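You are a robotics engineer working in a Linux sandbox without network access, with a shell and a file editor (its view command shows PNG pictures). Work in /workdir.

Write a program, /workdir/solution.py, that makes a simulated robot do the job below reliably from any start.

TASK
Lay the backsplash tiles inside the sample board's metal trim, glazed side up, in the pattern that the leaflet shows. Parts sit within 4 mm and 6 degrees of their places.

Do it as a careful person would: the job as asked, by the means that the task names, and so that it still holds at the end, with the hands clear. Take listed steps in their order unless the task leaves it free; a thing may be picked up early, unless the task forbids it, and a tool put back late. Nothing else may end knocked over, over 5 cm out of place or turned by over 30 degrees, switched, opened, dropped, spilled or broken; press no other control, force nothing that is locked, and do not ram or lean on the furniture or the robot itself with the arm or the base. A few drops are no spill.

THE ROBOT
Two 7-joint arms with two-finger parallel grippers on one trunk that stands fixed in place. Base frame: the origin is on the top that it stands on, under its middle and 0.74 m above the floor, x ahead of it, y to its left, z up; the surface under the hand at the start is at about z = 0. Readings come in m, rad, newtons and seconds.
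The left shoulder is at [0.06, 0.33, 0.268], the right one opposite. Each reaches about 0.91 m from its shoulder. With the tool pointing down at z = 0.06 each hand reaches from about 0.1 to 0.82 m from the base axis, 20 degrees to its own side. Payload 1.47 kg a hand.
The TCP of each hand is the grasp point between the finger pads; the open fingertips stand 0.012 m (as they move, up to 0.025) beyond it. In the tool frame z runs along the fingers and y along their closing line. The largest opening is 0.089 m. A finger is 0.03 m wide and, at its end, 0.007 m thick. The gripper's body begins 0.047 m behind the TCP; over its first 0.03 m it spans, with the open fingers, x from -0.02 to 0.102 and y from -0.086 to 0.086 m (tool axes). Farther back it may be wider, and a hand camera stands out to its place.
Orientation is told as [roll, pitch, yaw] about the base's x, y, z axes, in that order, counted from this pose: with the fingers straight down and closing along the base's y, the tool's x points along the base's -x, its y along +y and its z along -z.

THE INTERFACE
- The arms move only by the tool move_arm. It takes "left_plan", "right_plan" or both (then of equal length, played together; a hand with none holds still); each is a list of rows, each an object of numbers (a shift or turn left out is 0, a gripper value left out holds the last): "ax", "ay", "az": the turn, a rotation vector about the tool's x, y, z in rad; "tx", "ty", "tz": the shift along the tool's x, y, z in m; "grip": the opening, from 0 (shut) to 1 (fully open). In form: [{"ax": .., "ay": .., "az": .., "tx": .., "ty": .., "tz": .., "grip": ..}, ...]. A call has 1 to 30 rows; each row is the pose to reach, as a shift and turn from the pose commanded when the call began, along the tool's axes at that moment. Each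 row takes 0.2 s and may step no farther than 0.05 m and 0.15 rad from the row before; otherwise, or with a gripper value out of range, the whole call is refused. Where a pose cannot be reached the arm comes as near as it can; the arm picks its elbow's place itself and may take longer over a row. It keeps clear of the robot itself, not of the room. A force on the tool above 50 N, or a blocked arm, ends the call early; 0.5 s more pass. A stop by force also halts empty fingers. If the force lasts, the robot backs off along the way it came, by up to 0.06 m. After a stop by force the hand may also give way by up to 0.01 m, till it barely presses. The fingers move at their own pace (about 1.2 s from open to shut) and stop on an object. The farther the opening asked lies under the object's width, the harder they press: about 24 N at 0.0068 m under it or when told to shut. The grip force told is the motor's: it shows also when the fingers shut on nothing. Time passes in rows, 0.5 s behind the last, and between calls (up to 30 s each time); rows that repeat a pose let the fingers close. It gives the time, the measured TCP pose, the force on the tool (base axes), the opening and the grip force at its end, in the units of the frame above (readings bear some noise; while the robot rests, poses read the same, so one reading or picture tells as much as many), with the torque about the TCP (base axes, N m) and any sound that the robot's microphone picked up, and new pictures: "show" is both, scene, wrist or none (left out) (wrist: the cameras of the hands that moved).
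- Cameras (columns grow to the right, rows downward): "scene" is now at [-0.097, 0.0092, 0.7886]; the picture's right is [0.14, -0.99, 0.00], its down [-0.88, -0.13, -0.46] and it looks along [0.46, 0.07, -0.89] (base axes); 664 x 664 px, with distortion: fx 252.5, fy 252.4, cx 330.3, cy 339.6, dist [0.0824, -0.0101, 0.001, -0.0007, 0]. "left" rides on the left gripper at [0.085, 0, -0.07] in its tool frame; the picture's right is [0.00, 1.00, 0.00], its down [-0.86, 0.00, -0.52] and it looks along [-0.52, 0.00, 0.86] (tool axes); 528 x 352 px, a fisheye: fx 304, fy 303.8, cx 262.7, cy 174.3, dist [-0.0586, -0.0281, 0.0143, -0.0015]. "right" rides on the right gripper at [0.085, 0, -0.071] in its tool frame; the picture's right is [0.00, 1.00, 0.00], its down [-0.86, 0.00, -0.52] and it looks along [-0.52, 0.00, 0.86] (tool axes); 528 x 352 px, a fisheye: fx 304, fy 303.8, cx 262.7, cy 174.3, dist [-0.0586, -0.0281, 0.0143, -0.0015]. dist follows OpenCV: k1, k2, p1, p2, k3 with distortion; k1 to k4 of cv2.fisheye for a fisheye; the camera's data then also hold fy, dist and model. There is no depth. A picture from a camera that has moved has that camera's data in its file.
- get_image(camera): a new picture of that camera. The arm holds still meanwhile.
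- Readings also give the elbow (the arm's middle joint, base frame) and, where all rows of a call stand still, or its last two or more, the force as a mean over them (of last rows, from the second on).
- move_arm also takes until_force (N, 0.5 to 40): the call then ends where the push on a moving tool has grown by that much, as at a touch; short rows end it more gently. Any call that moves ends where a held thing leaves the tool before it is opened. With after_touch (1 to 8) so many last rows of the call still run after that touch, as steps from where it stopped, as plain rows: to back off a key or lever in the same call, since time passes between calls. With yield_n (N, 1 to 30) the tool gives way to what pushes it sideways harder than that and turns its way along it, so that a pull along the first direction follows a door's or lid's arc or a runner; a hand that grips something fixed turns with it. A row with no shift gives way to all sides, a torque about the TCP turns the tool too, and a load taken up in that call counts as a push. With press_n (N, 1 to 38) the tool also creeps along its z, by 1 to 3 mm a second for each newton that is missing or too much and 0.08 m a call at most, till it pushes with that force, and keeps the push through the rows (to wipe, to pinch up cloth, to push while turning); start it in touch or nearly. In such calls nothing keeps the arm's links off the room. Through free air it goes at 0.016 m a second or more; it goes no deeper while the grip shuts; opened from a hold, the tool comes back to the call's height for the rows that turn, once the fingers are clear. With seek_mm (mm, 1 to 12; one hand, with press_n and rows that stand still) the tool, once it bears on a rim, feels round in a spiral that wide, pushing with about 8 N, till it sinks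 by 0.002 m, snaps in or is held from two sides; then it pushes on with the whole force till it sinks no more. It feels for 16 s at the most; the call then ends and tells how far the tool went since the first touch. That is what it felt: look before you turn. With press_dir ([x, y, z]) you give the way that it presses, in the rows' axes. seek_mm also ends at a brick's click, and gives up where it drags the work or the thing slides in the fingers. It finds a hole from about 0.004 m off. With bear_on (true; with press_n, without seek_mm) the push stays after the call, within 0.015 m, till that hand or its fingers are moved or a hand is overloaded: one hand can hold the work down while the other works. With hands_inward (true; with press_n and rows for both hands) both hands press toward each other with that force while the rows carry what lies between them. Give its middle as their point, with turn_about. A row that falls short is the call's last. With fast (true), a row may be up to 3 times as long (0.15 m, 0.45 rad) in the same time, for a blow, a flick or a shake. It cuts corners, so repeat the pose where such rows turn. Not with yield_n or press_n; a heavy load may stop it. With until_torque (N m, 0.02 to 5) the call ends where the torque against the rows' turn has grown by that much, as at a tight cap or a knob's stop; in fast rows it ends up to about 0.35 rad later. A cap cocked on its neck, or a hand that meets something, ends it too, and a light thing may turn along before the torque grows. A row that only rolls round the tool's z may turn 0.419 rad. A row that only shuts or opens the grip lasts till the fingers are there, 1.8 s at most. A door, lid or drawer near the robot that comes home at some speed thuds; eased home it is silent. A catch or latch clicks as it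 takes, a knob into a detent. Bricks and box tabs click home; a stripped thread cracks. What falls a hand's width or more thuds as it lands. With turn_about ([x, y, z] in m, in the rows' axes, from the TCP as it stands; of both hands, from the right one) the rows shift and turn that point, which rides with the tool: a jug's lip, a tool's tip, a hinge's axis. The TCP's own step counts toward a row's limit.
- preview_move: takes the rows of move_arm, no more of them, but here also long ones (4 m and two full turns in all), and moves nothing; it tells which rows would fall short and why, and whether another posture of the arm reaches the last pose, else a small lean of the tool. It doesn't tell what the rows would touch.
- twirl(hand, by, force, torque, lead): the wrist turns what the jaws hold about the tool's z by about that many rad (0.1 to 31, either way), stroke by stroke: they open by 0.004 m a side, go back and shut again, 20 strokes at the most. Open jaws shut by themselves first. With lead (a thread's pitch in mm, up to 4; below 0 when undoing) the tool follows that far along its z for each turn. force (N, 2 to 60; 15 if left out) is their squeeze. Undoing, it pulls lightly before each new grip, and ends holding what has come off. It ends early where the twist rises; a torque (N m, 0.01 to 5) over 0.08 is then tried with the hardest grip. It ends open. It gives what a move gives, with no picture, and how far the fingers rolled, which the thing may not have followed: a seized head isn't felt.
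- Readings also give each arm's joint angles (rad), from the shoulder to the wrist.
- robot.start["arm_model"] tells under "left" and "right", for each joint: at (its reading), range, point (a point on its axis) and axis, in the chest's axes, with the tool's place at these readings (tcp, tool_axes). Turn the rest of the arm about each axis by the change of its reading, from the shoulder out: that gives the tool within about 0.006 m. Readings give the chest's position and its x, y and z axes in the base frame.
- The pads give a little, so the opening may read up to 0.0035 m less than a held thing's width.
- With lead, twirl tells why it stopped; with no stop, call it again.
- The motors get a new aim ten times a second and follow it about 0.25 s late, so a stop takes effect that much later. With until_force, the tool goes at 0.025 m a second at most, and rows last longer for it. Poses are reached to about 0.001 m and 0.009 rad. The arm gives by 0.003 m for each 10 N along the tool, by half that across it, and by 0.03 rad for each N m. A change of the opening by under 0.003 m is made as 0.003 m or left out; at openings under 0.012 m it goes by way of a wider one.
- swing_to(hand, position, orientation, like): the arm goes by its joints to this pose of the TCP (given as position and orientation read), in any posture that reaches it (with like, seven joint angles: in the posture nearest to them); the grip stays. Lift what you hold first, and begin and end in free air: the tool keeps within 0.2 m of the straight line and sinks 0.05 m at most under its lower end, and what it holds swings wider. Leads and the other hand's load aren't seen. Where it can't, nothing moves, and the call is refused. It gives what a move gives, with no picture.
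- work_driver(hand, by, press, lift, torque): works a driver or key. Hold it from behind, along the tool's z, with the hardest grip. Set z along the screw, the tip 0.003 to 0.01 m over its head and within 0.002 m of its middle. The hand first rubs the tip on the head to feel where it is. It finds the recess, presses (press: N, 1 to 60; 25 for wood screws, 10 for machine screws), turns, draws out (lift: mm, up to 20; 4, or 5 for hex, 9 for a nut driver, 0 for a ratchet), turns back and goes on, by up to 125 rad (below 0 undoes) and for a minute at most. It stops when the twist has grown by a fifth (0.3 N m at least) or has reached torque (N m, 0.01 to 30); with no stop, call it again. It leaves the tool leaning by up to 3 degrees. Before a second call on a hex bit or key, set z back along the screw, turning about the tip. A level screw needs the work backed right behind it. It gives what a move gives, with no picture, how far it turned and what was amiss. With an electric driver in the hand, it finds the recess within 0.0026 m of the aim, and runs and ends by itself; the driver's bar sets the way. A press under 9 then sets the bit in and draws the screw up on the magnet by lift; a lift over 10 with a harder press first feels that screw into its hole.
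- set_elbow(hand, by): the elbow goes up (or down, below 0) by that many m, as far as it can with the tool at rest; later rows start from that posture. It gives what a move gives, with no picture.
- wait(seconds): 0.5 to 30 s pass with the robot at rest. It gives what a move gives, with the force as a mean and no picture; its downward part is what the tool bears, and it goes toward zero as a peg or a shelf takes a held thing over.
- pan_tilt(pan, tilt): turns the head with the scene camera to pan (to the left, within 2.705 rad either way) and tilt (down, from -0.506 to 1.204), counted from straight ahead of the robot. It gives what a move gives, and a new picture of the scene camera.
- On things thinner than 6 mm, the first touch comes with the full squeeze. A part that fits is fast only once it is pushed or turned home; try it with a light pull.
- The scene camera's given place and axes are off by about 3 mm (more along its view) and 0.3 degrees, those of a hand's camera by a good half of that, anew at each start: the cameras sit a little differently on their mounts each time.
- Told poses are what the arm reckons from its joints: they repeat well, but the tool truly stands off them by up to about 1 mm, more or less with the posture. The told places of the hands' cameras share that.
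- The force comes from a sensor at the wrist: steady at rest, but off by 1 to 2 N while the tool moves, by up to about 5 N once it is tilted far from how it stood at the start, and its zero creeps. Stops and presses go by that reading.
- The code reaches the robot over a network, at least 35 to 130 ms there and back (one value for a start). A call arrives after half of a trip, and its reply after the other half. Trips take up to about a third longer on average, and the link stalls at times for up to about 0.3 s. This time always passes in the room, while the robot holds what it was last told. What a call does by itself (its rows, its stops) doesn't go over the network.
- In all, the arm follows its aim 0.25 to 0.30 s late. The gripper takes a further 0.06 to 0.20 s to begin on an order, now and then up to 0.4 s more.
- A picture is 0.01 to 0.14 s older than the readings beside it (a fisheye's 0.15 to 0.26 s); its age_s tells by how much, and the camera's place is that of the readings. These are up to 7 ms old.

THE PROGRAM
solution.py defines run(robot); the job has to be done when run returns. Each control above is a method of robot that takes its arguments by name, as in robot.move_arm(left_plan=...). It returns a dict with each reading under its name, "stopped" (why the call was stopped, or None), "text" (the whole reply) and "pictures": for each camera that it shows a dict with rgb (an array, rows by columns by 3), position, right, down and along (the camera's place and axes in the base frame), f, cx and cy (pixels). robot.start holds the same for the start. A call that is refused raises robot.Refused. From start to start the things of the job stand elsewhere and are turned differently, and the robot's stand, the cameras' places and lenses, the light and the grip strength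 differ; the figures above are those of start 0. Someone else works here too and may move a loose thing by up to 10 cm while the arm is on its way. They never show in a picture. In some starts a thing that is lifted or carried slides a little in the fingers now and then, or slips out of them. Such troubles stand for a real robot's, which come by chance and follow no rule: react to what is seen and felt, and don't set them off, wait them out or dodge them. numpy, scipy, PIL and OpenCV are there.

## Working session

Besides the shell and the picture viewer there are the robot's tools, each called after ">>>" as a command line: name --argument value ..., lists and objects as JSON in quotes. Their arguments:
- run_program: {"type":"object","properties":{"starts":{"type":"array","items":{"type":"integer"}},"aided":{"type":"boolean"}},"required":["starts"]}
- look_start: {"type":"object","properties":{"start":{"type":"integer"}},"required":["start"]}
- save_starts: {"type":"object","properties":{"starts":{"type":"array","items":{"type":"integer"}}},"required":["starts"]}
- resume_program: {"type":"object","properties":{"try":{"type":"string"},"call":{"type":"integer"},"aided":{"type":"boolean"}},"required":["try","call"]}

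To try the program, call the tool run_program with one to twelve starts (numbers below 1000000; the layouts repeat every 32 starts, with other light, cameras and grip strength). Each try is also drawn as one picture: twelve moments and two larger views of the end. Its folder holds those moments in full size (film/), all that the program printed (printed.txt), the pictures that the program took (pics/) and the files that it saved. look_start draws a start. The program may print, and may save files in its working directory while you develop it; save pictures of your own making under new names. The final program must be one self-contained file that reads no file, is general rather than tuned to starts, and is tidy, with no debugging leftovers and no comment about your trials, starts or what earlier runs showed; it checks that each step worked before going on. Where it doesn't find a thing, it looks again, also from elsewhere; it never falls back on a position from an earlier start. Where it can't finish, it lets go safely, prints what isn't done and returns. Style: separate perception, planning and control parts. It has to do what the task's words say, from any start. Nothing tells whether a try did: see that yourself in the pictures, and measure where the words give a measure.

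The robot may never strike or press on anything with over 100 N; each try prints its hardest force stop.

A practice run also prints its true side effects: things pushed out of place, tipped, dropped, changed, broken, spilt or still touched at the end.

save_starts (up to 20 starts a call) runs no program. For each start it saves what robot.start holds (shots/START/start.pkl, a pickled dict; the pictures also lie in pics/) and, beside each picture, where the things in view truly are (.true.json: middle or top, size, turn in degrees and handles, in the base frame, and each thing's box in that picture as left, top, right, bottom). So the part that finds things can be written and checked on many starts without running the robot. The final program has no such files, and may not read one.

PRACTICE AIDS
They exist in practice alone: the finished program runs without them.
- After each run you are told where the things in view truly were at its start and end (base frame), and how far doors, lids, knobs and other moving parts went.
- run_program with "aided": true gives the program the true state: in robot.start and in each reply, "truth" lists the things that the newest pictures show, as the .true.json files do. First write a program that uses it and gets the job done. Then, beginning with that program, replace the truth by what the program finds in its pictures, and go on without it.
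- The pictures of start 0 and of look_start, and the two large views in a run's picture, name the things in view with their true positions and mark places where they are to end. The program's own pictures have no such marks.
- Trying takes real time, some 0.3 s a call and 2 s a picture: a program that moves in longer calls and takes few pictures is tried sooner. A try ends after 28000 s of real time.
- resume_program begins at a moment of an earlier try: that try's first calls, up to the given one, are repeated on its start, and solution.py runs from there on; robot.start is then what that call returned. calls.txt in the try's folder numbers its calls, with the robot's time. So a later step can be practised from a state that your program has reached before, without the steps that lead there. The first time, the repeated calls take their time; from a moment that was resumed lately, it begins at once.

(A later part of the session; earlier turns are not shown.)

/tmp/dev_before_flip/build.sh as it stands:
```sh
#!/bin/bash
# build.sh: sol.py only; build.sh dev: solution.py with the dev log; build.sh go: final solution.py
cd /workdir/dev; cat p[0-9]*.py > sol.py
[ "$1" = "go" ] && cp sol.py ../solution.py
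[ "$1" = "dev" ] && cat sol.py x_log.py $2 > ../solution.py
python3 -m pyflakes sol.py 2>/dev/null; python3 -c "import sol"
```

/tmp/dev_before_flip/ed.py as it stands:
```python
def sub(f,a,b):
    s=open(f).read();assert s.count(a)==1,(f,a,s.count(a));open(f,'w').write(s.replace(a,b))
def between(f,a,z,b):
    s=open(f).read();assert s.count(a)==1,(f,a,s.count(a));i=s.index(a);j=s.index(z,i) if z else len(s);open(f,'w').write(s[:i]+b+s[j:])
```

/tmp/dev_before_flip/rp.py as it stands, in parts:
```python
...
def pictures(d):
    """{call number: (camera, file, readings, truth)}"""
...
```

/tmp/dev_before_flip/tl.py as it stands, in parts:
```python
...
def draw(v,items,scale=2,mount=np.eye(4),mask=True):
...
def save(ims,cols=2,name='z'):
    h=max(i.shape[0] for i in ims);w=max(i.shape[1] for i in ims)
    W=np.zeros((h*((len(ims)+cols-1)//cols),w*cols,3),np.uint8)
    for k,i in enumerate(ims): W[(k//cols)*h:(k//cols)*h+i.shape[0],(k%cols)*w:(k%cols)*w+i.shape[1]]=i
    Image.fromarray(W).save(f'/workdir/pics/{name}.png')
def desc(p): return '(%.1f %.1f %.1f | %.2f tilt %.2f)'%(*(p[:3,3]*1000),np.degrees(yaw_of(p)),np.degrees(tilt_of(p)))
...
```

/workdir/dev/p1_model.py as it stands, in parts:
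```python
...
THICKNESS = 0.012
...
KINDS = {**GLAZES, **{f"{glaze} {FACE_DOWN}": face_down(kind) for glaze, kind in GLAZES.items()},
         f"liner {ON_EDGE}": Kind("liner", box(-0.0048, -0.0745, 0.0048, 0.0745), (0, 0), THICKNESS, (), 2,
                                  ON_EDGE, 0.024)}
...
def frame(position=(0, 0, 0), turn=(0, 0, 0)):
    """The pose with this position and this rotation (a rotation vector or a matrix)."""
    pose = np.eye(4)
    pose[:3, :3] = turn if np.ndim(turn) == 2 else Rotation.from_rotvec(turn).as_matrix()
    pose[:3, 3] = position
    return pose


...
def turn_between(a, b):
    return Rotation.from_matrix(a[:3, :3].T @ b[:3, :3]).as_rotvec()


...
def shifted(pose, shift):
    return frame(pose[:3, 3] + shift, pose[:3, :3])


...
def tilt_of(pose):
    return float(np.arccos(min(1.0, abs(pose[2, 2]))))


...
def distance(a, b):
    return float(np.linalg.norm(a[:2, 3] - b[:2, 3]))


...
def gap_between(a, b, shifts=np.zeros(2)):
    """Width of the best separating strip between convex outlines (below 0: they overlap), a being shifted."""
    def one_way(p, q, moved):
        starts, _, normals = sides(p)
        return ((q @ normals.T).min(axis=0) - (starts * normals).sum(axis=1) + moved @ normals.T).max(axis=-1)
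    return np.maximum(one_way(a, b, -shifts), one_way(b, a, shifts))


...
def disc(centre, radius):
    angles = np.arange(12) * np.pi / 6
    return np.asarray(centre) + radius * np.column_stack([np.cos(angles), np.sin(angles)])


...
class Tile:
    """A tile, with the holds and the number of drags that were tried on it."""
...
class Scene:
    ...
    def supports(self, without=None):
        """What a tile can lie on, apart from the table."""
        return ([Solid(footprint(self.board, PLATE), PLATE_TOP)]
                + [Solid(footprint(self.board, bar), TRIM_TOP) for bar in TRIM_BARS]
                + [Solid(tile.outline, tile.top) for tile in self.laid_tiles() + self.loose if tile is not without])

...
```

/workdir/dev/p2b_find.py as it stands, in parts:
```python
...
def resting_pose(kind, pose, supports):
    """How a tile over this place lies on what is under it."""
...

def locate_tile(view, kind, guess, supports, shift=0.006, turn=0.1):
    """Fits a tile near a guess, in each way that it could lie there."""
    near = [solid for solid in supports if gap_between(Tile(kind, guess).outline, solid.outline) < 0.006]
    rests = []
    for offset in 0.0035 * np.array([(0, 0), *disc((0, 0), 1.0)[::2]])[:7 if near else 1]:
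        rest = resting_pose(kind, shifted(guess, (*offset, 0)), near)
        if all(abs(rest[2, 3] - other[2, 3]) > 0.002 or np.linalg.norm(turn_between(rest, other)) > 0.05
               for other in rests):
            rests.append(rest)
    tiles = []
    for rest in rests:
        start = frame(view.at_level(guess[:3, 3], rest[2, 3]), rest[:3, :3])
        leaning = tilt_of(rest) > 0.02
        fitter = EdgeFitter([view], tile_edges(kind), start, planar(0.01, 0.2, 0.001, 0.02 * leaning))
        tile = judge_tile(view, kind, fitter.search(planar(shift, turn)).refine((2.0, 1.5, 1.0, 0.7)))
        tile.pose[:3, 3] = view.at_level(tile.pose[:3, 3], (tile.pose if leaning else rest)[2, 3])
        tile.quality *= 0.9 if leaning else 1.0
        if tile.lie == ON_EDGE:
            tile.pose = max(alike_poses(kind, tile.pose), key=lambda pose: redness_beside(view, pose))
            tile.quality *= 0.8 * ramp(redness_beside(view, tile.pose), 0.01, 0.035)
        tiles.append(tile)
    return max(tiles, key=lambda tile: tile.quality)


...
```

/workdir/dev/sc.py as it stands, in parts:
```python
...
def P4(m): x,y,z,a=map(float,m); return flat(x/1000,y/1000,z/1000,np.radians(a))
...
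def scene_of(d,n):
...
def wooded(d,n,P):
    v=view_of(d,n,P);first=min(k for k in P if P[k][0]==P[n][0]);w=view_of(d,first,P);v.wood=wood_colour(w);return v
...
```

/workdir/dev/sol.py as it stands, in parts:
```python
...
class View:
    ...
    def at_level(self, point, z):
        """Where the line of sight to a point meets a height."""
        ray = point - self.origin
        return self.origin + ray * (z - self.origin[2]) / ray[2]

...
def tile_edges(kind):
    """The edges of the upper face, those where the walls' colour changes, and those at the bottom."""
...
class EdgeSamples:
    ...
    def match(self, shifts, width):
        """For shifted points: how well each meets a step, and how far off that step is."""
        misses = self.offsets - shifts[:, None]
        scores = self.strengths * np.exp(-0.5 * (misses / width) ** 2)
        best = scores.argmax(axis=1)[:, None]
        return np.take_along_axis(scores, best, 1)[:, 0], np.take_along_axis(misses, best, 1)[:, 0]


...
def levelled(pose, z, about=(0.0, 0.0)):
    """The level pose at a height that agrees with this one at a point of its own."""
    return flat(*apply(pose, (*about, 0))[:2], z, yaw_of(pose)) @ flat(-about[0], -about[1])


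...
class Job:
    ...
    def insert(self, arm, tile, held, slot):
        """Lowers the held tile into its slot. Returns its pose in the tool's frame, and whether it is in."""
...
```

```bash
cd /workdir; cat dev/sc.py dev/ed.py dev/tl.py; cat dev/p1_model.py
```

```text
"""scene of a run at a call number, parsed from the trace"""
from rp import *
def P4(m): x,y,z,a=map(float,m); return flat(x/1000,y/1000,z/1000,np.radians(a))
PAT=r'\(([-\d.]+) ([-\d.]+) ([-\d.]+) \| ([-\d.]+) t[\d.]+\)'
def scene_of(d,n):
    board=leaf=None;loose=None;laid={};cur=None
    for l in open(d+'/trace.txt'):
        s=l.strip();m=re.match(r'#(\d+)',s)
        if m and int(m[1])>=n: break
        if s.startswith(('refit_board','calibrate_hand')) and re.search(PAT,s): board=levelled(P4(re.search(PAT,s).groups()),0)
        if s.startswith('find_leaflet') and re.search(PAT,s): leaf=P4(re.search(PAT,s).groups())
        if s.startswith('choose_tiles'): loose=(loose or [])+[Tile(m[0].strip(),P4(m[1:])) for m in re.findall(r'([a-z ]+)'+PAT,s.split('->')[1])]
        if s.startswith(('seat','lose')):
            m=re.search(r'(green|yellow|liner|white|flower)[a-z ]*'+PAT,s);t=min((t for t in loose if t.glaze==m[1]),key=lambda t:distance(t.pose,P4(m.groups()[1:])),default=None)
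            if t: loose.remove(t)
            if s.startswith('seat'): k=int(s.split()[-1]);laid[k]=slot_pose(PATTERN[k])
    return Scene(board,leaf,box(-.06,-.62,.78,.62),[np.array([.06,.33]),np.array([.06,-.33])],loose,laid)
def wooded(d,n,P):
    v=view_of(d,n,P);first=min(k for k in P if P[k][0]==P[n][0]);w=view_of(d,first,P);v.wood=wood_colour(w);return v
def area(v,sc):
    reach = 0.1 + v.origin[2] * (0.85 if v.fisheye else 2.0)
    middle = (v.origin + v.pose[:3, 2] * v.origin[2] * 0.7)[:2]
    return box(*np.maximum(middle - reach, sc.table[0]),*np.minimum(middle + reach, sc.table[2]))
def sub(f,a,b):
    s=open(f).read();assert s.count(a)==1,(f,a,s.count(a));open(f,'w').write(s.replace(a,b))
def between(f,a,z,b):
    s=open(f).read();assert s.count(a)==1,(f,a,s.count(a));i=s.index(a);j=s.index(z,i) if z else len(s);open(f,'w').write(s[:i]+b+s[j:])
from sol import *
import sol, glob, pickle, json
from cam import load
from truth import truth
from PIL import Image
np.set_printoptions(precision=2,suppress=True,linewidth=160)
CAM_IN_TOOL=frame((0.085,0,-0.0705),np.array([[0,1,0],[-0.856,0,-0.517],[-0.517,0,0.856]]).T)
def wview(f,opening=0.0887,mount=np.eye(4)):
    v=View(load(f) if isinstance(f,str) else f,mount); v.tool=v.told@inverse(CAM_IN_TOOL); v.hide_fingers(v.tool,opening); return v
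def draw(v,items,scale=2,mount=np.eye(4),mask=True):
    im=cv2.resize(v.rgb.astype(np.uint8),None,fx=scale,fy=scale,interpolation=cv2.INTER_CUBIC)
    if mask:
        cs,_=cv2.findContours(cv2.resize(v.hidden,None,fx=scale,fy=scale,interpolation=cv2.INTER_NEAREST),cv2.RETR_LIST,cv2.CHAIN_APPROX_NONE); cv2.drawContours(im,cs,-1,(0,90,255),1)
    for edges,pose in items:
        s=EdgeSamples(v,v.pose@mount,v.hidden,list(enumerate(edges)),pose,2)
        sc,_=s.match(np.zeros(len(s.points)),1.0)
        for p,q in zip(s.pixels,sc):
            x,y=np.round((p+0.5)*scale-0.5).astype(int); cv2.circle(im,(int(x),int(y)),1,(0,255,0) if q>0.4 else (255,0,0),-1)
    return im
def save(ims,cols=2,name='z'):
    h=max(i.shape[0] for i in ims);w=max(i.shape[1] for i in ims)
    W=np.zeros((h*((len(ims)+cols-1)//cols),w*cols,3),np.uint8)
    for k,i in enumerate(ims): W[(k//cols)*h:(k//cols)*h+i.shape[0],(k%cols)*w:(k%cols)*w+i.shape[1]]=i
    Image.fromarray(W).save(f'/workdir/pics/{name}.png')
def desc(p): return '(%.1f %.1f %.1f | %.2f tilt %.2f)'%(*(p[:3,3]*1000),np.degrees(yaw_of(p)),np.degrees(tilt_of(p)))
def mdesc(m): return str(m[:3,3]*1000)+str(np.degrees(Rotation.from_matrix(m[:3,:3]).as_rotvec()))
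def edge_res(views,edges,fit):
    R={}
    for v in views:
        s=EdgeSamples(v,v.pose@fit.mount,v.hidden,list(enumerate(edges)),fit.pose,4)
        if not len(s.points): continue
        sc,mi=s.match(np.zeros(len(s.points)),1.5)
        inw=np.array([edges[e].inward for e in s.edge])
        g=((v.project(apply(fit.pose,s.points+1e-3*inw),v.pose@fit.mount)-s.pixels)*s.normal).sum(1)
        for e in set(s.edge):
            k=(s.edge==e)&(sc>0.3)
            if k.sum()>3: R.setdefault(int(e),[]).append(round(float(np.median(mi[k]/g[k])),2))
    return dict(sorted(R.items()))
"""Lays the backsplash tiles into the sample board, in the leaflet's pattern and order.

Parts: the job's geometry, perception (pictures to poses), planning (poses to
grasps and paths) and control (moving the arms and checking each step).
Lengths are in m, angles in rad, poses are 4 x 4 matrices in the base frame.
"""
from collections import namedtuple
from dataclasses import dataclass, field, replace
from itertools import product

import cv2
import numpy as np
from scipy.ndimage import gaussian_filter1d, map_coordinates
from scipy.optimize import linprog
from scipy.spatial.transform import Rotation
from scipy.special import expit

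# ----------------------------------------------------------------------------
# Geometry of the job and of the robot
# ----------------------------------------------------------------------------


def box(x0, y0, x1, y1):
    return np.array([[x0, y0], [x1, y0], [x1, y1], [x0, y1]])


# A kind is a tile in one way of lying. Its frame is on the upper face, with y along its length.
THICKNESS = 0.012
GLAZE_DEPTH = 0.009
EASED_BY = (0.0003, 0.0008)
FACE_UP, FACE_DOWN, ON_EDGE = "face up", "face down", "on edge"
Kind = namedtuple("Kind", "glaze outline middle width grips symmetry lie height", defaults=(FACE_UP, THICKNESS))
ANGLED = np.array([[-0.0245, -0.0491], [0.0245, -0.0491], [0.0245, 0.0491], [-0.0245, 0.0001]])
GLAZES = {kind.glaze: kind for kind in (
    Kind("green", ANGLED, (0.0027, -0.0109), 0.049, (-0.016, -0.026, -0.007, -0.001), 1),
    Kind("yellow", ANGLED, (0.0027, -0.0109), 0.049, (-0.016, -0.026, -0.007, -0.001), 1),
    Kind("liner", box(-0.012, -0.0745, 0.012, 0.0745), (0, 0), 0.024, (0, 0.015, -0.015, 0.03, -0.03), 2),
    Kind("white", box(-0.0245, -0.0495, 0.0245, 0.0495), (0, 0), 0.049, (0, 0.012, -0.012, 0.024, -0.024), 2),
    Kind("flower", box(-0.0245, -0.0245, 0.0245, 0.0245), (0, 0), 0.049, (0,), 4))}


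def face_down(kind):
    """The same tile turned over, with two grips that lie side by side where its sides are parallel."""
    parallel = np.sort(kind.outline[:, 1])[1:3].mean()
    return kind._replace(outline=kind.outline[::-1] * (-1, 1), middle=(-kind.middle[0], kind.middle[1]),
                         grips=(parallel + 0.018, parallel - 0.018), lie=FACE_DOWN)


KINDS = {**GLAZES, **{f"{glaze} {FACE_DOWN}": face_down(kind) for glaze, kind in GLAZES.items()},
         f"liner {ON_EDGE}": Kind("liner", box(-0.0048, -0.0745, 0.0048, 0.0745), (0, 0), THICKNESS, (), 2,
                                  ON_EDGE, 0.024)}

# The board's frame lies on the table under the middle of the trim, the label toward -y.
PLATE = box(-0.1743, -0.1104, 0.1743, 0.0984)
TRIM_INSIDE = box(-0.151, -0.0762, 0.151, 0.0762)
TRIM_OUTSIDE = box(-0.154, -0.0794, 0.154, 0.0794)
TRIM_BARS = [box(-0.154, -0.0794, 0.154, -0.0762), box(-0.154, 0.0762, 0.154, 0.0794),
             box(-0.154, -0.0794, -0.151, 0.0794), box(0.151, -0.0794, 0.154, 0.0794)]
LABEL = box(-0.0798, -0.1047, 0.0798, -0.0867)
PLATE_TOP = 0.020
TRIM_SHOULDER = 0.0277
TRIM_TOP = 0.029
LAID_TOP = PLATE_TOP + THICKNESS

# The leaflet's steps in their order. "snug" is a small shift that saves play for later tiles.
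Slot = namedtuple("Slot", "kind x y yaw snug")
PATTERN = [
    Slot("green", -0.125, -0.0254, 0.0, (0.0, -0.0012)),
    Slot("yellow", -0.125, 0.0254, np.pi, (-0.0008, 0.0005)),
    Slot("liner", -0.0875, 0.0, 0.0, (-0.0010, 0.0)),
    Slot("white", -0.050, 0.025, 0.0, (-0.0012, 0.0010)),
    Slot("white", -0.025, -0.050, np.pi / 2, (-0.0012, -0.0008)),
    Slot("flower", 0.0, 0.0, 0.0, (-0.0012, -0.0008)),
    Slot("white", 0.025, 0.050, np.pi / 2, (-0.0014, 0.0010)),
    Slot("white", 0.050, -0.025, 0.0, (-0.0014, 0.0)),
    Slot("liner", 0.0875, 0.0, 0.0, (-0.0017, 0.0)),
    Slot("yellow", 0.125, -0.0254, 0.0, (0.0007, -0.0012)),
    Slot("green", 0.125, 0.0254, np.pi, (0.0, 0.0)),
]

# The leaflet's frame lies in the middle of its foot: x to the reader's right, y away from them.
LEAFLET_WIDTH = 0.42
LEAFLET_LENGTH = 0.303
LEAFLET_LEAN = np.radians(30)
LEAFLET_PLAN_AT = (0.139, 0.048)
LEAFLET_PLAN_SCALE = 0.315
LEAFLET_DEPTH = 0.195

# Where things are looked for, and the robot's own parts that stand on the table.
SEARCHED = box(-0.06, -0.8, 0.78, 0.8)
TRUNK_RADIUS = 0.022
TRUNK_FOOT_RADIUS = 0.06
ARM_FOOT_RADIUS = 0.066

# How far the fingertips stand beyond the TCP, by opening.
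TIP_OPENINGS = [0.0, 0.024, 0.036, 0.049, 0.055, 0.062, 0.076, 0.089]
TIP_REACHES = [0.0244, 0.0252, 0.0245, 0.0231, 0.0220, 0.0207, 0.0169, 0.0122]
FULL_OPENING = 0.089
HAND_CAMERA = np.array([0.085, 0.0, -0.07])
TOOL_DOWN = np.diag([-1.0, 1.0, -1.0])


def tip_reach(opening):
    return float(np.interp(opening, TIP_OPENINGS, TIP_REACHES))


def frame(position=(0, 0, 0), turn=(0, 0, 0)):
    """The pose with this position and this rotation (a rotation vector or a matrix)."""
    pose = np.eye(4)
    pose[:3, :3] = turn if np.ndim(turn) == 2 else Rotation.from_rotvec(turn).as_matrix()
    pose[:3, 3] = position
    return pose


def flat(x, y, z=0.0, yaw=0.0):
    return frame((x, y, z), (0, 0, yaw))


def hand_pose(position, heading, lean=(0.0, 0.0, 0.0)):
    """Fingers down and the hand's camera toward the heading, then leant by a rotation vector."""
    return frame(position, lean) @ flat(0, 0, 0, heading + np.pi) @ frame(turn=TOOL_DOWN)


def heading_and_lean(tool):
    axis = np.cross([0, 0, -1.0], tool[:3, 2])
    lean = axis / np.sinc(tilt_of(tool) / np.pi)
    return yaw_of(frame(turn=-lean) @ tool), lean


def turn_between(a, b):
    return Rotation.from_matrix(a[:3, :3].T @ b[:3, :3]).as_rotvec()


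def blend(a, b, share):
    return shifted(a @ frame(turn=share * turn_between(a, b)), share * (b[:3, 3] - a[:3, 3]))


def inverse(pose):
    return frame(-pose[:3, :3].T @ pose[:3, 3], pose[:3, :3].T)


def shifted(pose, shift):
    return frame(pose[:3, 3] + shift, pose[:3, :3])


def apply(pose, points):
    return np.asarray(points) @ pose[:3, :3].T + pose[:3, 3]


def at_height(outline, z):
    return np.column_stack([outline, np.full(len(outline), z)])


def footprint(pose, outline):
    return apply(pose, at_height(outline, 0.0))[:, :2]


def yaw_of(pose):
    return float(np.arctan2(pose[1, 0], pose[0, 0]))


def tilt_of(pose):
    return float(np.arccos(min(1.0, abs(pose[2, 2]))))


def wrap(angle, period=2 * np.pi):
    return (angle + period / 2) % period - period / 2


def distance(a, b):
    return float(np.linalg.norm(a[:2, 3] - b[:2, 3]))


def sides(outline):
    """Start, end and outward normal of each side of a counter-clockwise outline."""
    ends = np.roll(outline, -1, axis=0)
    along = ends - outline
    along /= np.linalg.norm(along, axis=1, keepdims=True)
    return outline, ends, np.column_stack([along[:, 1], -along[:, 0]])


def outside_by(outline, points):
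    """How far points lie outside a convex outline (below 0: inside)."""
    starts, _, normals = sides(outline)
    return (points[..., :2] @ normals.T - (starts * normals).sum(axis=1)).max(axis=-1)


def gap_between(a, b, shifts=np.zeros(2)):
    """Width of the best separating strip between convex outlines (below 0: they overlap), a being shifted."""
    def one_way(p, q, moved):
        starts, _, normals = sides(p)
        return ((q @ normals.T).min(axis=0) - (starts * normals).sum(axis=1) + moved @ normals.T).max(axis=-1)
    return np.maximum(one_way(a, b, -shifts), one_way(b, a, shifts))


def inset(outline, by):
    starts, _, normals = sides(outline)
    levels = (starts * normals).sum(axis=1) - by
    return np.array([np.linalg.solve(normals[[i - 1, i]], levels[[i - 1, i]]) for i in range(len(outline))])


def disc(centre, radius):
    angles = np.arange(12) * np.pi / 6
    return np.asarray(centre) + radius * np.column_stack([np.cos(angles), np.sin(angles)])


def rim_points(outline, step):
    return np.vstack([np.linspace(a, b, int(np.linalg.norm(b - a) / step) + 1, endpoint=False)
                      for a, b, _ in zip(*sides(outline))])


def area_points(outline, step):
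    low, high = outline.min(axis=0), outline.max(axis=0)
    low = low + (high - low) % step / 2
    grid = np.mgrid[low[0]:high[0]:step, low[1]:high[1]:step].reshape(2, -1).T
    return grid[outside_by(outline, grid) < 1e-9]


def slot_pose(slot, shift=(0.0, 0.0)):
    return flat(slot.x + shift[0], slot.y + shift[1], LAID_TOP, slot.yaw)


def alike_poses(kind, pose):
    """The poses in which a tile of this kind covers the same place."""
    symmetry = KINDS[kind].symmetry
    return [pose @ flat(0, 0, 0, 2 * np.pi * turn / symmetry) for turn in range(symmetry)]


def nearest_alike(kind, pose, near):
    return min(alike_poses(kind, pose), key=lambda alike: abs(wrap(yaw_of(alike) - yaw_of(near))))


@dataclass(eq=False)
class Tile:
    """A tile, with the holds and the number of drags that were tried on it."""
    kind: str
    pose: np.ndarray
    quality: float = 1.0
    holds: list = field(default_factory=list)
    drags: int = 0

    @property
    def glaze(self):
        return KINDS[self.kind].glaze

    @property
    def lie(self):
        return KINDS[self.kind].lie

    @property
    def outline(self):
        return footprint(self.pose, KINDS[self.kind].outline)

    @property
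    def corners(self):
        kind = KINDS[self.kind]
        return apply(self.pose, np.vstack([at_height(kind.outline, 0.0), at_height(kind.outline, -kind.height)]))

    @property
    def top(self):
        return float(self.corners[:, 2].max())

    def lies_on(self, other):
        return gap_between(self.outline, other.outline) < -0.002 and self.top > other.top + 0.005


Solid = namedtuple("Solid", "outline top")


@dataclass
class Scene:
    """What is known to stand on the table.

    "laid" holds the laid tiles' poses on the board, by slot. "refuted" lists tiles that weren't
    there on a closer look.
    """
    board: np.ndarray
    leaflet: np.ndarray
    table: np.ndarray
    feet: list
    loose: list = field(default_factory=list)
    laid: dict = field(default_factory=dict)
    refuted: list = field(default_factory=list)

    def from_feet(self, tile):
        """How far a tile lies from the nearer arm's foot."""
        return min(np.linalg.norm(tile.pose[:2, 3] - self.feet, axis=1))

    def laid_tiles(self):
        return [Tile(PATTERN[index].kind, self.board @ pose) for index, pose in self.laid.items()]

    def laid_outlines(self, without=None):
        """The laid tiles' outlines in the board's frame."""
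        return [Tile(PATTERN[index].kind, pose).outline for index, pose in self.laid.items() if index != without]

    def supports(self, without=None):
        """What a tile can lie on, apart from the table."""
        return ([Solid(footprint(self.board, PLATE), PLATE_TOP)]
                + [Solid(footprint(self.board, bar), TRIM_TOP) for bar in TRIM_BARS]
                + [Solid(tile.outline, tile.top) for tile in self.laid_tiles() + self.loose if tile is not without])

    def uprights(self):
        stand = footprint(self.leaflet, box(-LEAFLET_WIDTH / 2, 0, LEAFLET_WIDTH / 2, LEAFLET_DEPTH))
        outlines = [stand, disc((0, 0), TRUNK_FOOT_RADIUS), *(disc(foot, ARM_FOOT_RADIUS) for foot in self.feet)]
        return [Solid(outline, LAID_TOP) for outline in outlines]

    def solids(self, without=None):
        return self.supports(without) + self.uprights()
```

```bash
cd /workdir/dev; cat > t27.py <<'E'
from sc import *
from tl import *
d='/workdir/keep/r20/53'
P=pictures(d)
import time
ims=[]
for n in (191,201,211):
    sc=scene_of(d,n); v=wooded(d,n,P)
    g=P4((348.9,-283.3,41,174.1))
    t=time.time()
    r=locate_tile(v,'white',g,sc.supports(),0.009,0.12)
    print(n,desc(r.pose),r.quality,time.time()-t)
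    ims.append(draw(v,[(tile_edges('white'),r.pose)],1))
save(ims,3)
E
python3 t27.py
python3 - <<'E'
import sys; sys.path.insert(0,'/workdir/dev')
from ed import *
sub('/workdir/dev/p2b_find.py','''    rests = []
    for offset in 0.0035 * np.array([(0, 0), *disc((0, 0), 1.0)[::2]])[:7 if near else 1]:
        rest = resting_pose(kind, shifted(guess, (*offset, 0)), near)
''','''    offsets = 0.0035 * np.array([(0, 0), *disc((0, 0), 1.0)[::2]])[:7 if near else 1]
    ways = [resting_pose(kind, shifted(guess, (*offset, 0)), near) for offset in offsets]
    if tilt_of(ways[0]) > 0.02 and tilt_of(guess) < 0.02 and guess[2, 3] > THICKNESS + 0.005:
        ways.append(levelled(guess, max(solid.top for solid in near) + KINDS[kind].height))
    rests = []
    for rest in ways:
''')
E
./build.sh; python3 t27.py; grep -n "def levelled" -A4 p*.py
```

```text
191 (349.7 -286.4 53.0 | 174.06 tilt 0.00) 0.22497894039584515 0.1029057502746582
201 (347.4 -277.6 53.0 | 174.02 tilt 0.00) 0.23000872077499365 0.10175156593322754
211 (347.0 -280.2 53.0 | 174.16 tilt 0.00) 0.24143057030590592 0.10059762001037598
191 (349.7 -286.4 53.0 | 174.06 tilt 0.00) 0.22497894039584515 0.09549808502197266
201 (347.4 -277.6 53.0 | 174.02 tilt 0.00) 0.23000872077499365 0.0905449390411377
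211 (347.0 -280.2 53.0 | 174.16 tilt 0.00) 0.24143057030590592 0.09712028503417969
p2c_close.py:24:def levelled(pose, z, about=(0.0, 0.0)):
p2c_close.py-25-    """The level pose at a height that agrees with this one at a point of its own."""
p2c_close.py-26-    return flat(*apply(pose, (*about, 0))[:2], z, yaw_of(pose)) @ flat(-about[0], -about[1])
p2c_close.py-27-
p2c_close.py-28-
```

```bash
cd /workdir/dev; python3 - <<'E'
from ed import *
sub('t27.py',"    t=time.time()\n","    sc.loose=[t for t in sc.loose if distance(t.pose,g)>0.02]\n    t=time.time()\n")
E
python3 t27.py; git diff --stat 2>/dev/null; grep -n "#19[0-9]\|#20[0-9]" -A3 ../keep/r20/53/trace.txt | cut -c1-200 | head -60
```

```text
191 (347.8 -282.5 41.0 | 174.12 tilt 0.00) 0.8236966886315067 0.31102800369262695
201 (348.8 -283.0 41.0 | 173.99 tilt 0.00) 0.8880675985181561 0.3139047622680664
211 (348.7 -283.0 41.0 | 174.07 tilt 0.00) 0.8579021184265523 0.4169013500213623
222:   #190 set_elbow right [-0.497, -0.463, 0.73, 2.829, 0.471, 0.719, 1.485] -> [-0.387, -0.424, 0.607, 2.833, 0.379, 0.693, 1.553] 1.1s time_s: 278.1 left_position: [0.3073, 0.4993, 0.3298] left_o
223:   #191 picture right t 278.1
224-   update white (348.9 -283.3 41.0 | 174.14 t0.0) -> white(349.1 -284.4 44.3 | 174.65 t14.9)q0.33 on board 
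225-   refute white(348.9 -283.3 41.0 | 174.14 t0.0)q0.74
226-    lose white(348.9 -283.3 41.0 | 174.14 t0.0)q0.74 [ 0.3489 -0.2833  0.041 ]
--
229:       #194 picture right t 282.6
230-      -> .
231-      choose_tiles  -> []
232:      #196 picture scene t 286.0
233:      #197 picture left t 286.0
234:      #198 picture right t 286.0
235-      choose_tiles  -> [white(349.1 -284.5 41.0 | 174.49 t0.0)q0.65]
236-     -> True
237- carry right Carry right white(349.1 -284.5 41.0 | 174.49 t0.0)q0.65 hold(0.0 -12.0 18.6 | -90.00 t0.0) o0.063 c0.18 to(351.0 -156.7 32.0 | 165.11 t0.0) slot 6
--
239:   #201 picture right t 293.7
240-   update white (349.1 -284.5 41.0 | 174.49 t0.0) -> white(349.9 -281.5 42.3 | 174.22 t8.1)q0.37 on board 
241-   refute white(349.1 -284.5 41.0 | 174.49 t0.0)q0.65
242-    lose white(349.1 -284.5 41.0 | 174.49 t0.0)q0.65 [ 0.3491 -0.2845  0.041 ]
--
245:       #204 picture right t 297.5
246-      -> .
247-      choose_tiles  -> []
248:      #206 picture scene t 301.0
249:      #207 picture left t 301.0
250:      #208 picture right t 301.0
251-      choose_tiles  -> [white(349.0 -284.5 41.0 | 174.35 t0.0)q0.46]
252-     -> True
253- carry right Carry right white(349.0 -284.5 41.0 | 174.35 t0.0)q0.46 hold(0.0 12.0 18.6 | -90.00 t0.0) o0.063 c0.18 to(351.0 -156.7 32.0 | 165.11 t0.0) slot 6
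```

View /workdir/pics/z.png

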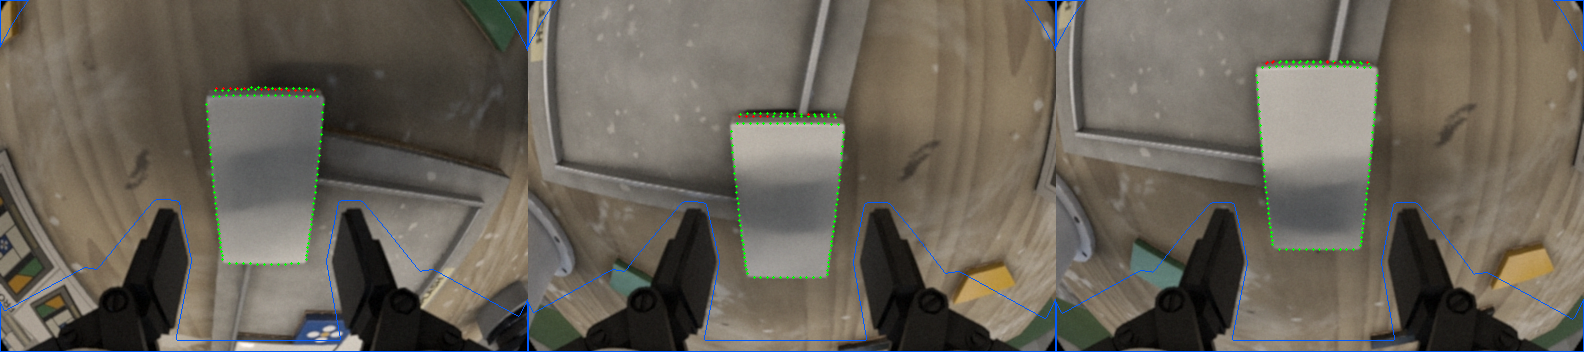

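```bash
cd /workdir/dev; python3 - <<'E'
from ed import *
between('p2b_find.py','def locate_tile(','        start = frame(view.at_level(guess','''def resting_poses(kind, guess, supports):
    """The ways in which a tile could lie near a guess, each with a weight for how likely it is."""
    near = [solid for solid in supports if gap_between(Tile(kind, guess).outline, solid.outline) < 0.006]
    offsets = 0.0035 * np.array([(0, 0), *disc((0, 0), 1.0)[::2]])[:7 if near else 1]
    rests = [resting_pose(kind, shifted(guess, (*offset, 0)), near) for offset in offsets]
    ways = [(rest, 0.9 if tilt_of(rest) > 0.02 else 1.0) for rest in rests]
    if tilt_of(rests[0]) > 0.02 > tilt_of(guess) and guess[2, 3] > THICKNESS + 0.005:
        ways.append((levelled(guess, max(solid.top for solid in near) + KINDS[kind].height), 0.7))
    distinct = []
    for rest, weight in ways:
        if all(abs(rest[2, 3] - other[2, 3]) > 0.002 or np.linalg.norm(turn_between(rest, other)) > 0.05
               for other, _ in distinct):
            distinct.append((rest, weight))
    return distinct


def locate_tile(view, kind, guess, supports, shift=0.006, turn=0.1):
    """Fits a tile near a guess, in each way that it could lie there."""
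    tiles = []
    for rest, weight in resting_poses(kind, guess, supports):
''')
sub('p2b_find.py',"tile.quality *= 0.9 if leaning else 1.0","tile.quality *= weight")
E
./build.sh; python3 t27.py; grep -h "update .* t[1-9][0-9.]*)q" ../keep/r1[89]/*/trace.txt ../keep/r20/*/trace.txt | cut -c1-170 | head -50; cat rp.py
```

```text
191 (347.8 -282.5 41.0 | 174.12 tilt 0.00) 0.5765876820420547 0.35305261611938477
201 (348.8 -283.0 41.0 | 173.99 tilt 0.00) 0.6216473189627092 0.362534761428833
211 (348.7 -283.0 41.0 | 174.07 tilt 0.00) 0.6005314828985866 0.3761749267578125
   update green (306.2 -181.1 32.1 | -137.65 t21.6) -> green(306.2 -180.8 31.3 | -139.81 t22.9)q0.65 on board 
   update green (306.2 -180.8 31.3 | -139.81 t22.9) -> green(306.3 -180.7 30.0 | -139.73 t22.7)q0.60 on board 
  update yellow (185.2 19.8 38.8 | 159.38 t9.3) -> yellow(185.5 20.6 39.1 | 158.59 t9.6)q0.77 on board (-68.0 -33.9 39.1 | 158.75 t9.6)
  update white face down (335.1 -224.3 21.2 | 84.21 t11.3) -> white face down(335.9 -224.0 22.0 | 83.68 t11.1)q0.85 on board 
   update flower (329.1 3.6 32.0 | -4.24 t0.0) -> flower(330.2 3.1 37.9 | -4.29 t11.9)q0.07 on board (-1.3 0.5 37.9 | 89.96 t11.9)
   update white (329.6 -31.5 40.6 | 5.81 t9.3) -> white(327.8 -31.8 41.4 | 5.93 t9.9)q0.83 on board (148.0 -35.3 41.4 | 99.59 t9.9)
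   update green (256.9 -257.2 22.8 | -17.89 t12.4) -> green(256.5 -258.5 22.9 | -17.49 t13.7)q0.72 on board 
   update white (397.7 98.3 36.4 | 49.14 t6.2) -> white(397.5 97.5 37.4 | 49.33 t6.2)q0.78 on board (108.9 34.5 37.4 | 136.59 t6.2)
   update white (348.9 -283.3 41.0 | 174.14 t0.0) -> white(349.1 -284.4 44.3 | 174.65 t14.9)q0.33 on board 
   update white (349.1 -284.5 41.0 | 174.49 t0.0) -> white(349.9 -281.5 42.3 | 174.22 t8.1)q0.37 on board 
   update white (349.0 -284.5 41.0 | 174.35 t0.0) -> white(349.7 -282.2 42.4 | 173.94 t10.8)q0.33 on board 
   update white (284.1 -177.3 39.3 | 61.80 t7.5) -> white(283.1 -177.5 39.2 | 62.00 t7.9)q0.73 on board (64.2 -12.5 39.2 | 167.15 t7.9)
from tl import *
import re
def pictures(d):
    """{call number: (camera, file, readings, truth)}"""
    L=json.load(open(d+'/log.json'));fs=sorted(f for f in glob.glob(d+'/pics/*.png') if '/000_' not in f)
    rd=dict(pickle.load(open(d+'/start.pkl','rb')));out={};k=0
    for i,c in enumerate(L,1):
        r=c.get('reply',{})
        if 'left_position' in r or 'right_position' in r: rd={**rd,**r}
        if c['name'] in('get_image','pan_tilt') and 'reply' in c:
            out[i]=(c['args'].get('camera','scene'),fs[k],rd,r.get('truth'));k+=1
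    return out
def mounts(d):
    M={};side=None
    for l in open(d+'/trace.txt'):
        if l.startswith('calibrate '): side=l.split()[1]
        m=re.search(r'calibrate_hand.*mount \[(.*?)\]\[(.*?)\]',l)
        if m: M[side]=frame(np.array(m[1].split(),float)/1000,np.radians(np.array(m[2].split(),float)))
    return M
def tool_of(rd,s): return frame(rd[s+'_position'],Rotation.from_euler('xyz',rd[s+'_orientation']).as_matrix()@TOOL_DOWN)
def view_of(d,n,P=None):
    cam,f,rd,tr=(P or pictures(d))[n];v=View(load(f),mounts(d).get(cam,np.eye(4)))
    if cam!='scene': v.tool=tool_of(rd,cam);v.hide_fingers(v.tool,rd[cam+'_grip_width'])
    v.truth=tr;return v
```

```bash
cd /workdir/dev; cat > t28.py <<'E'
from sc import *
for tf in sorted(glob.glob('../keep/r1[89]/*/trace.txt')+glob.glob('../keep/r20/*/trace.txt')):
    d=tf[:-10];n=None;P=None
    for l in open(tf):
        s=l.strip();m=re.match(r'#(\d+) picture',s)
        if m:n=int(m[1])
        m=re.match(r'update ([a-z ]+) \(.*-> [a-z ]+\(([-\d.]+) ([-\d.]+) ([-\d.]+) \| ([-\d.]+) t([\d.]+)\)q([\d.]+)',s)
        if m and float(m[6])>1 and float(m[7])>0.45:
            P=P or pictures(d);sc=scene_of(d,n);v=wooded(d,n,P)
            g=P4(m.groups()[1:5]);sc.loose=[t for t in sc.loose if distance(t.pose,g)>0.02]
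            g=frame(v.at_level(g[:3,3],0.037),g[:3,:3])
            r=locate_tile(v,m[1],g,sc.supports())
            print(d,n,m.groups(),'->',desc(r.pose),round(r.quality,2))
E
python3 t28.py
```

```text
../keep/r18/16 45 ('green', '306.2', '-180.8', '31.3', '-139.81', '22.9', '0.65') -> (306.2 -180.6 31.3 | -139.89 tilt 23.02) 0.65
../keep/r18/16 48 ('green', '306.3', '-180.7', '30.0', '-139.73', '22.7', '0.60') -> (306.2 -180.4 30.4 | -139.70 tilt 22.46) 0.61
../keep/r18/17 64 ('yellow', '185.5', '20.6', '39.1', '158.59', '9.6', '0.77') -> (185.4 20.7 39.2 | 158.60 tilt 9.58) 0.77
../keep/r18/19 117 ('white face down', '335.9', '-224.0', '22.0', '83.68', '11.1', '0.85') -> (335.9 -223.9 21.9 | 83.69 tilt 11.17) 0.85
../keep/r19/42 196 ('white', '327.8', '-31.8', '41.4', '5.93', '9.9', '0.83') -> (327.9 -31.8 41.3 | 5.96 tilt 9.82) 0.83
../keep/r19/43 341 ('green', '256.5', '-258.5', '22.9', '-17.49', '13.7', '0.72') -> (256.5 -258.5 23.4 | -17.37 tilt 13.97) 0.73
../keep/r20/52 153 ('white', '397.5', '97.5', '37.4', '49.33', '6.2', '0.78') -> (397.4 97.5 37.4 | 49.30 tilt 6.19) 0.78
../keep/r20/53 319 ('white', '283.1', '-177.5', '39.2', '62.00', '7.9', '0.73') -> (283.3 -177.4 39.2 | 61.99 tilt 7.98) 0.73
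```

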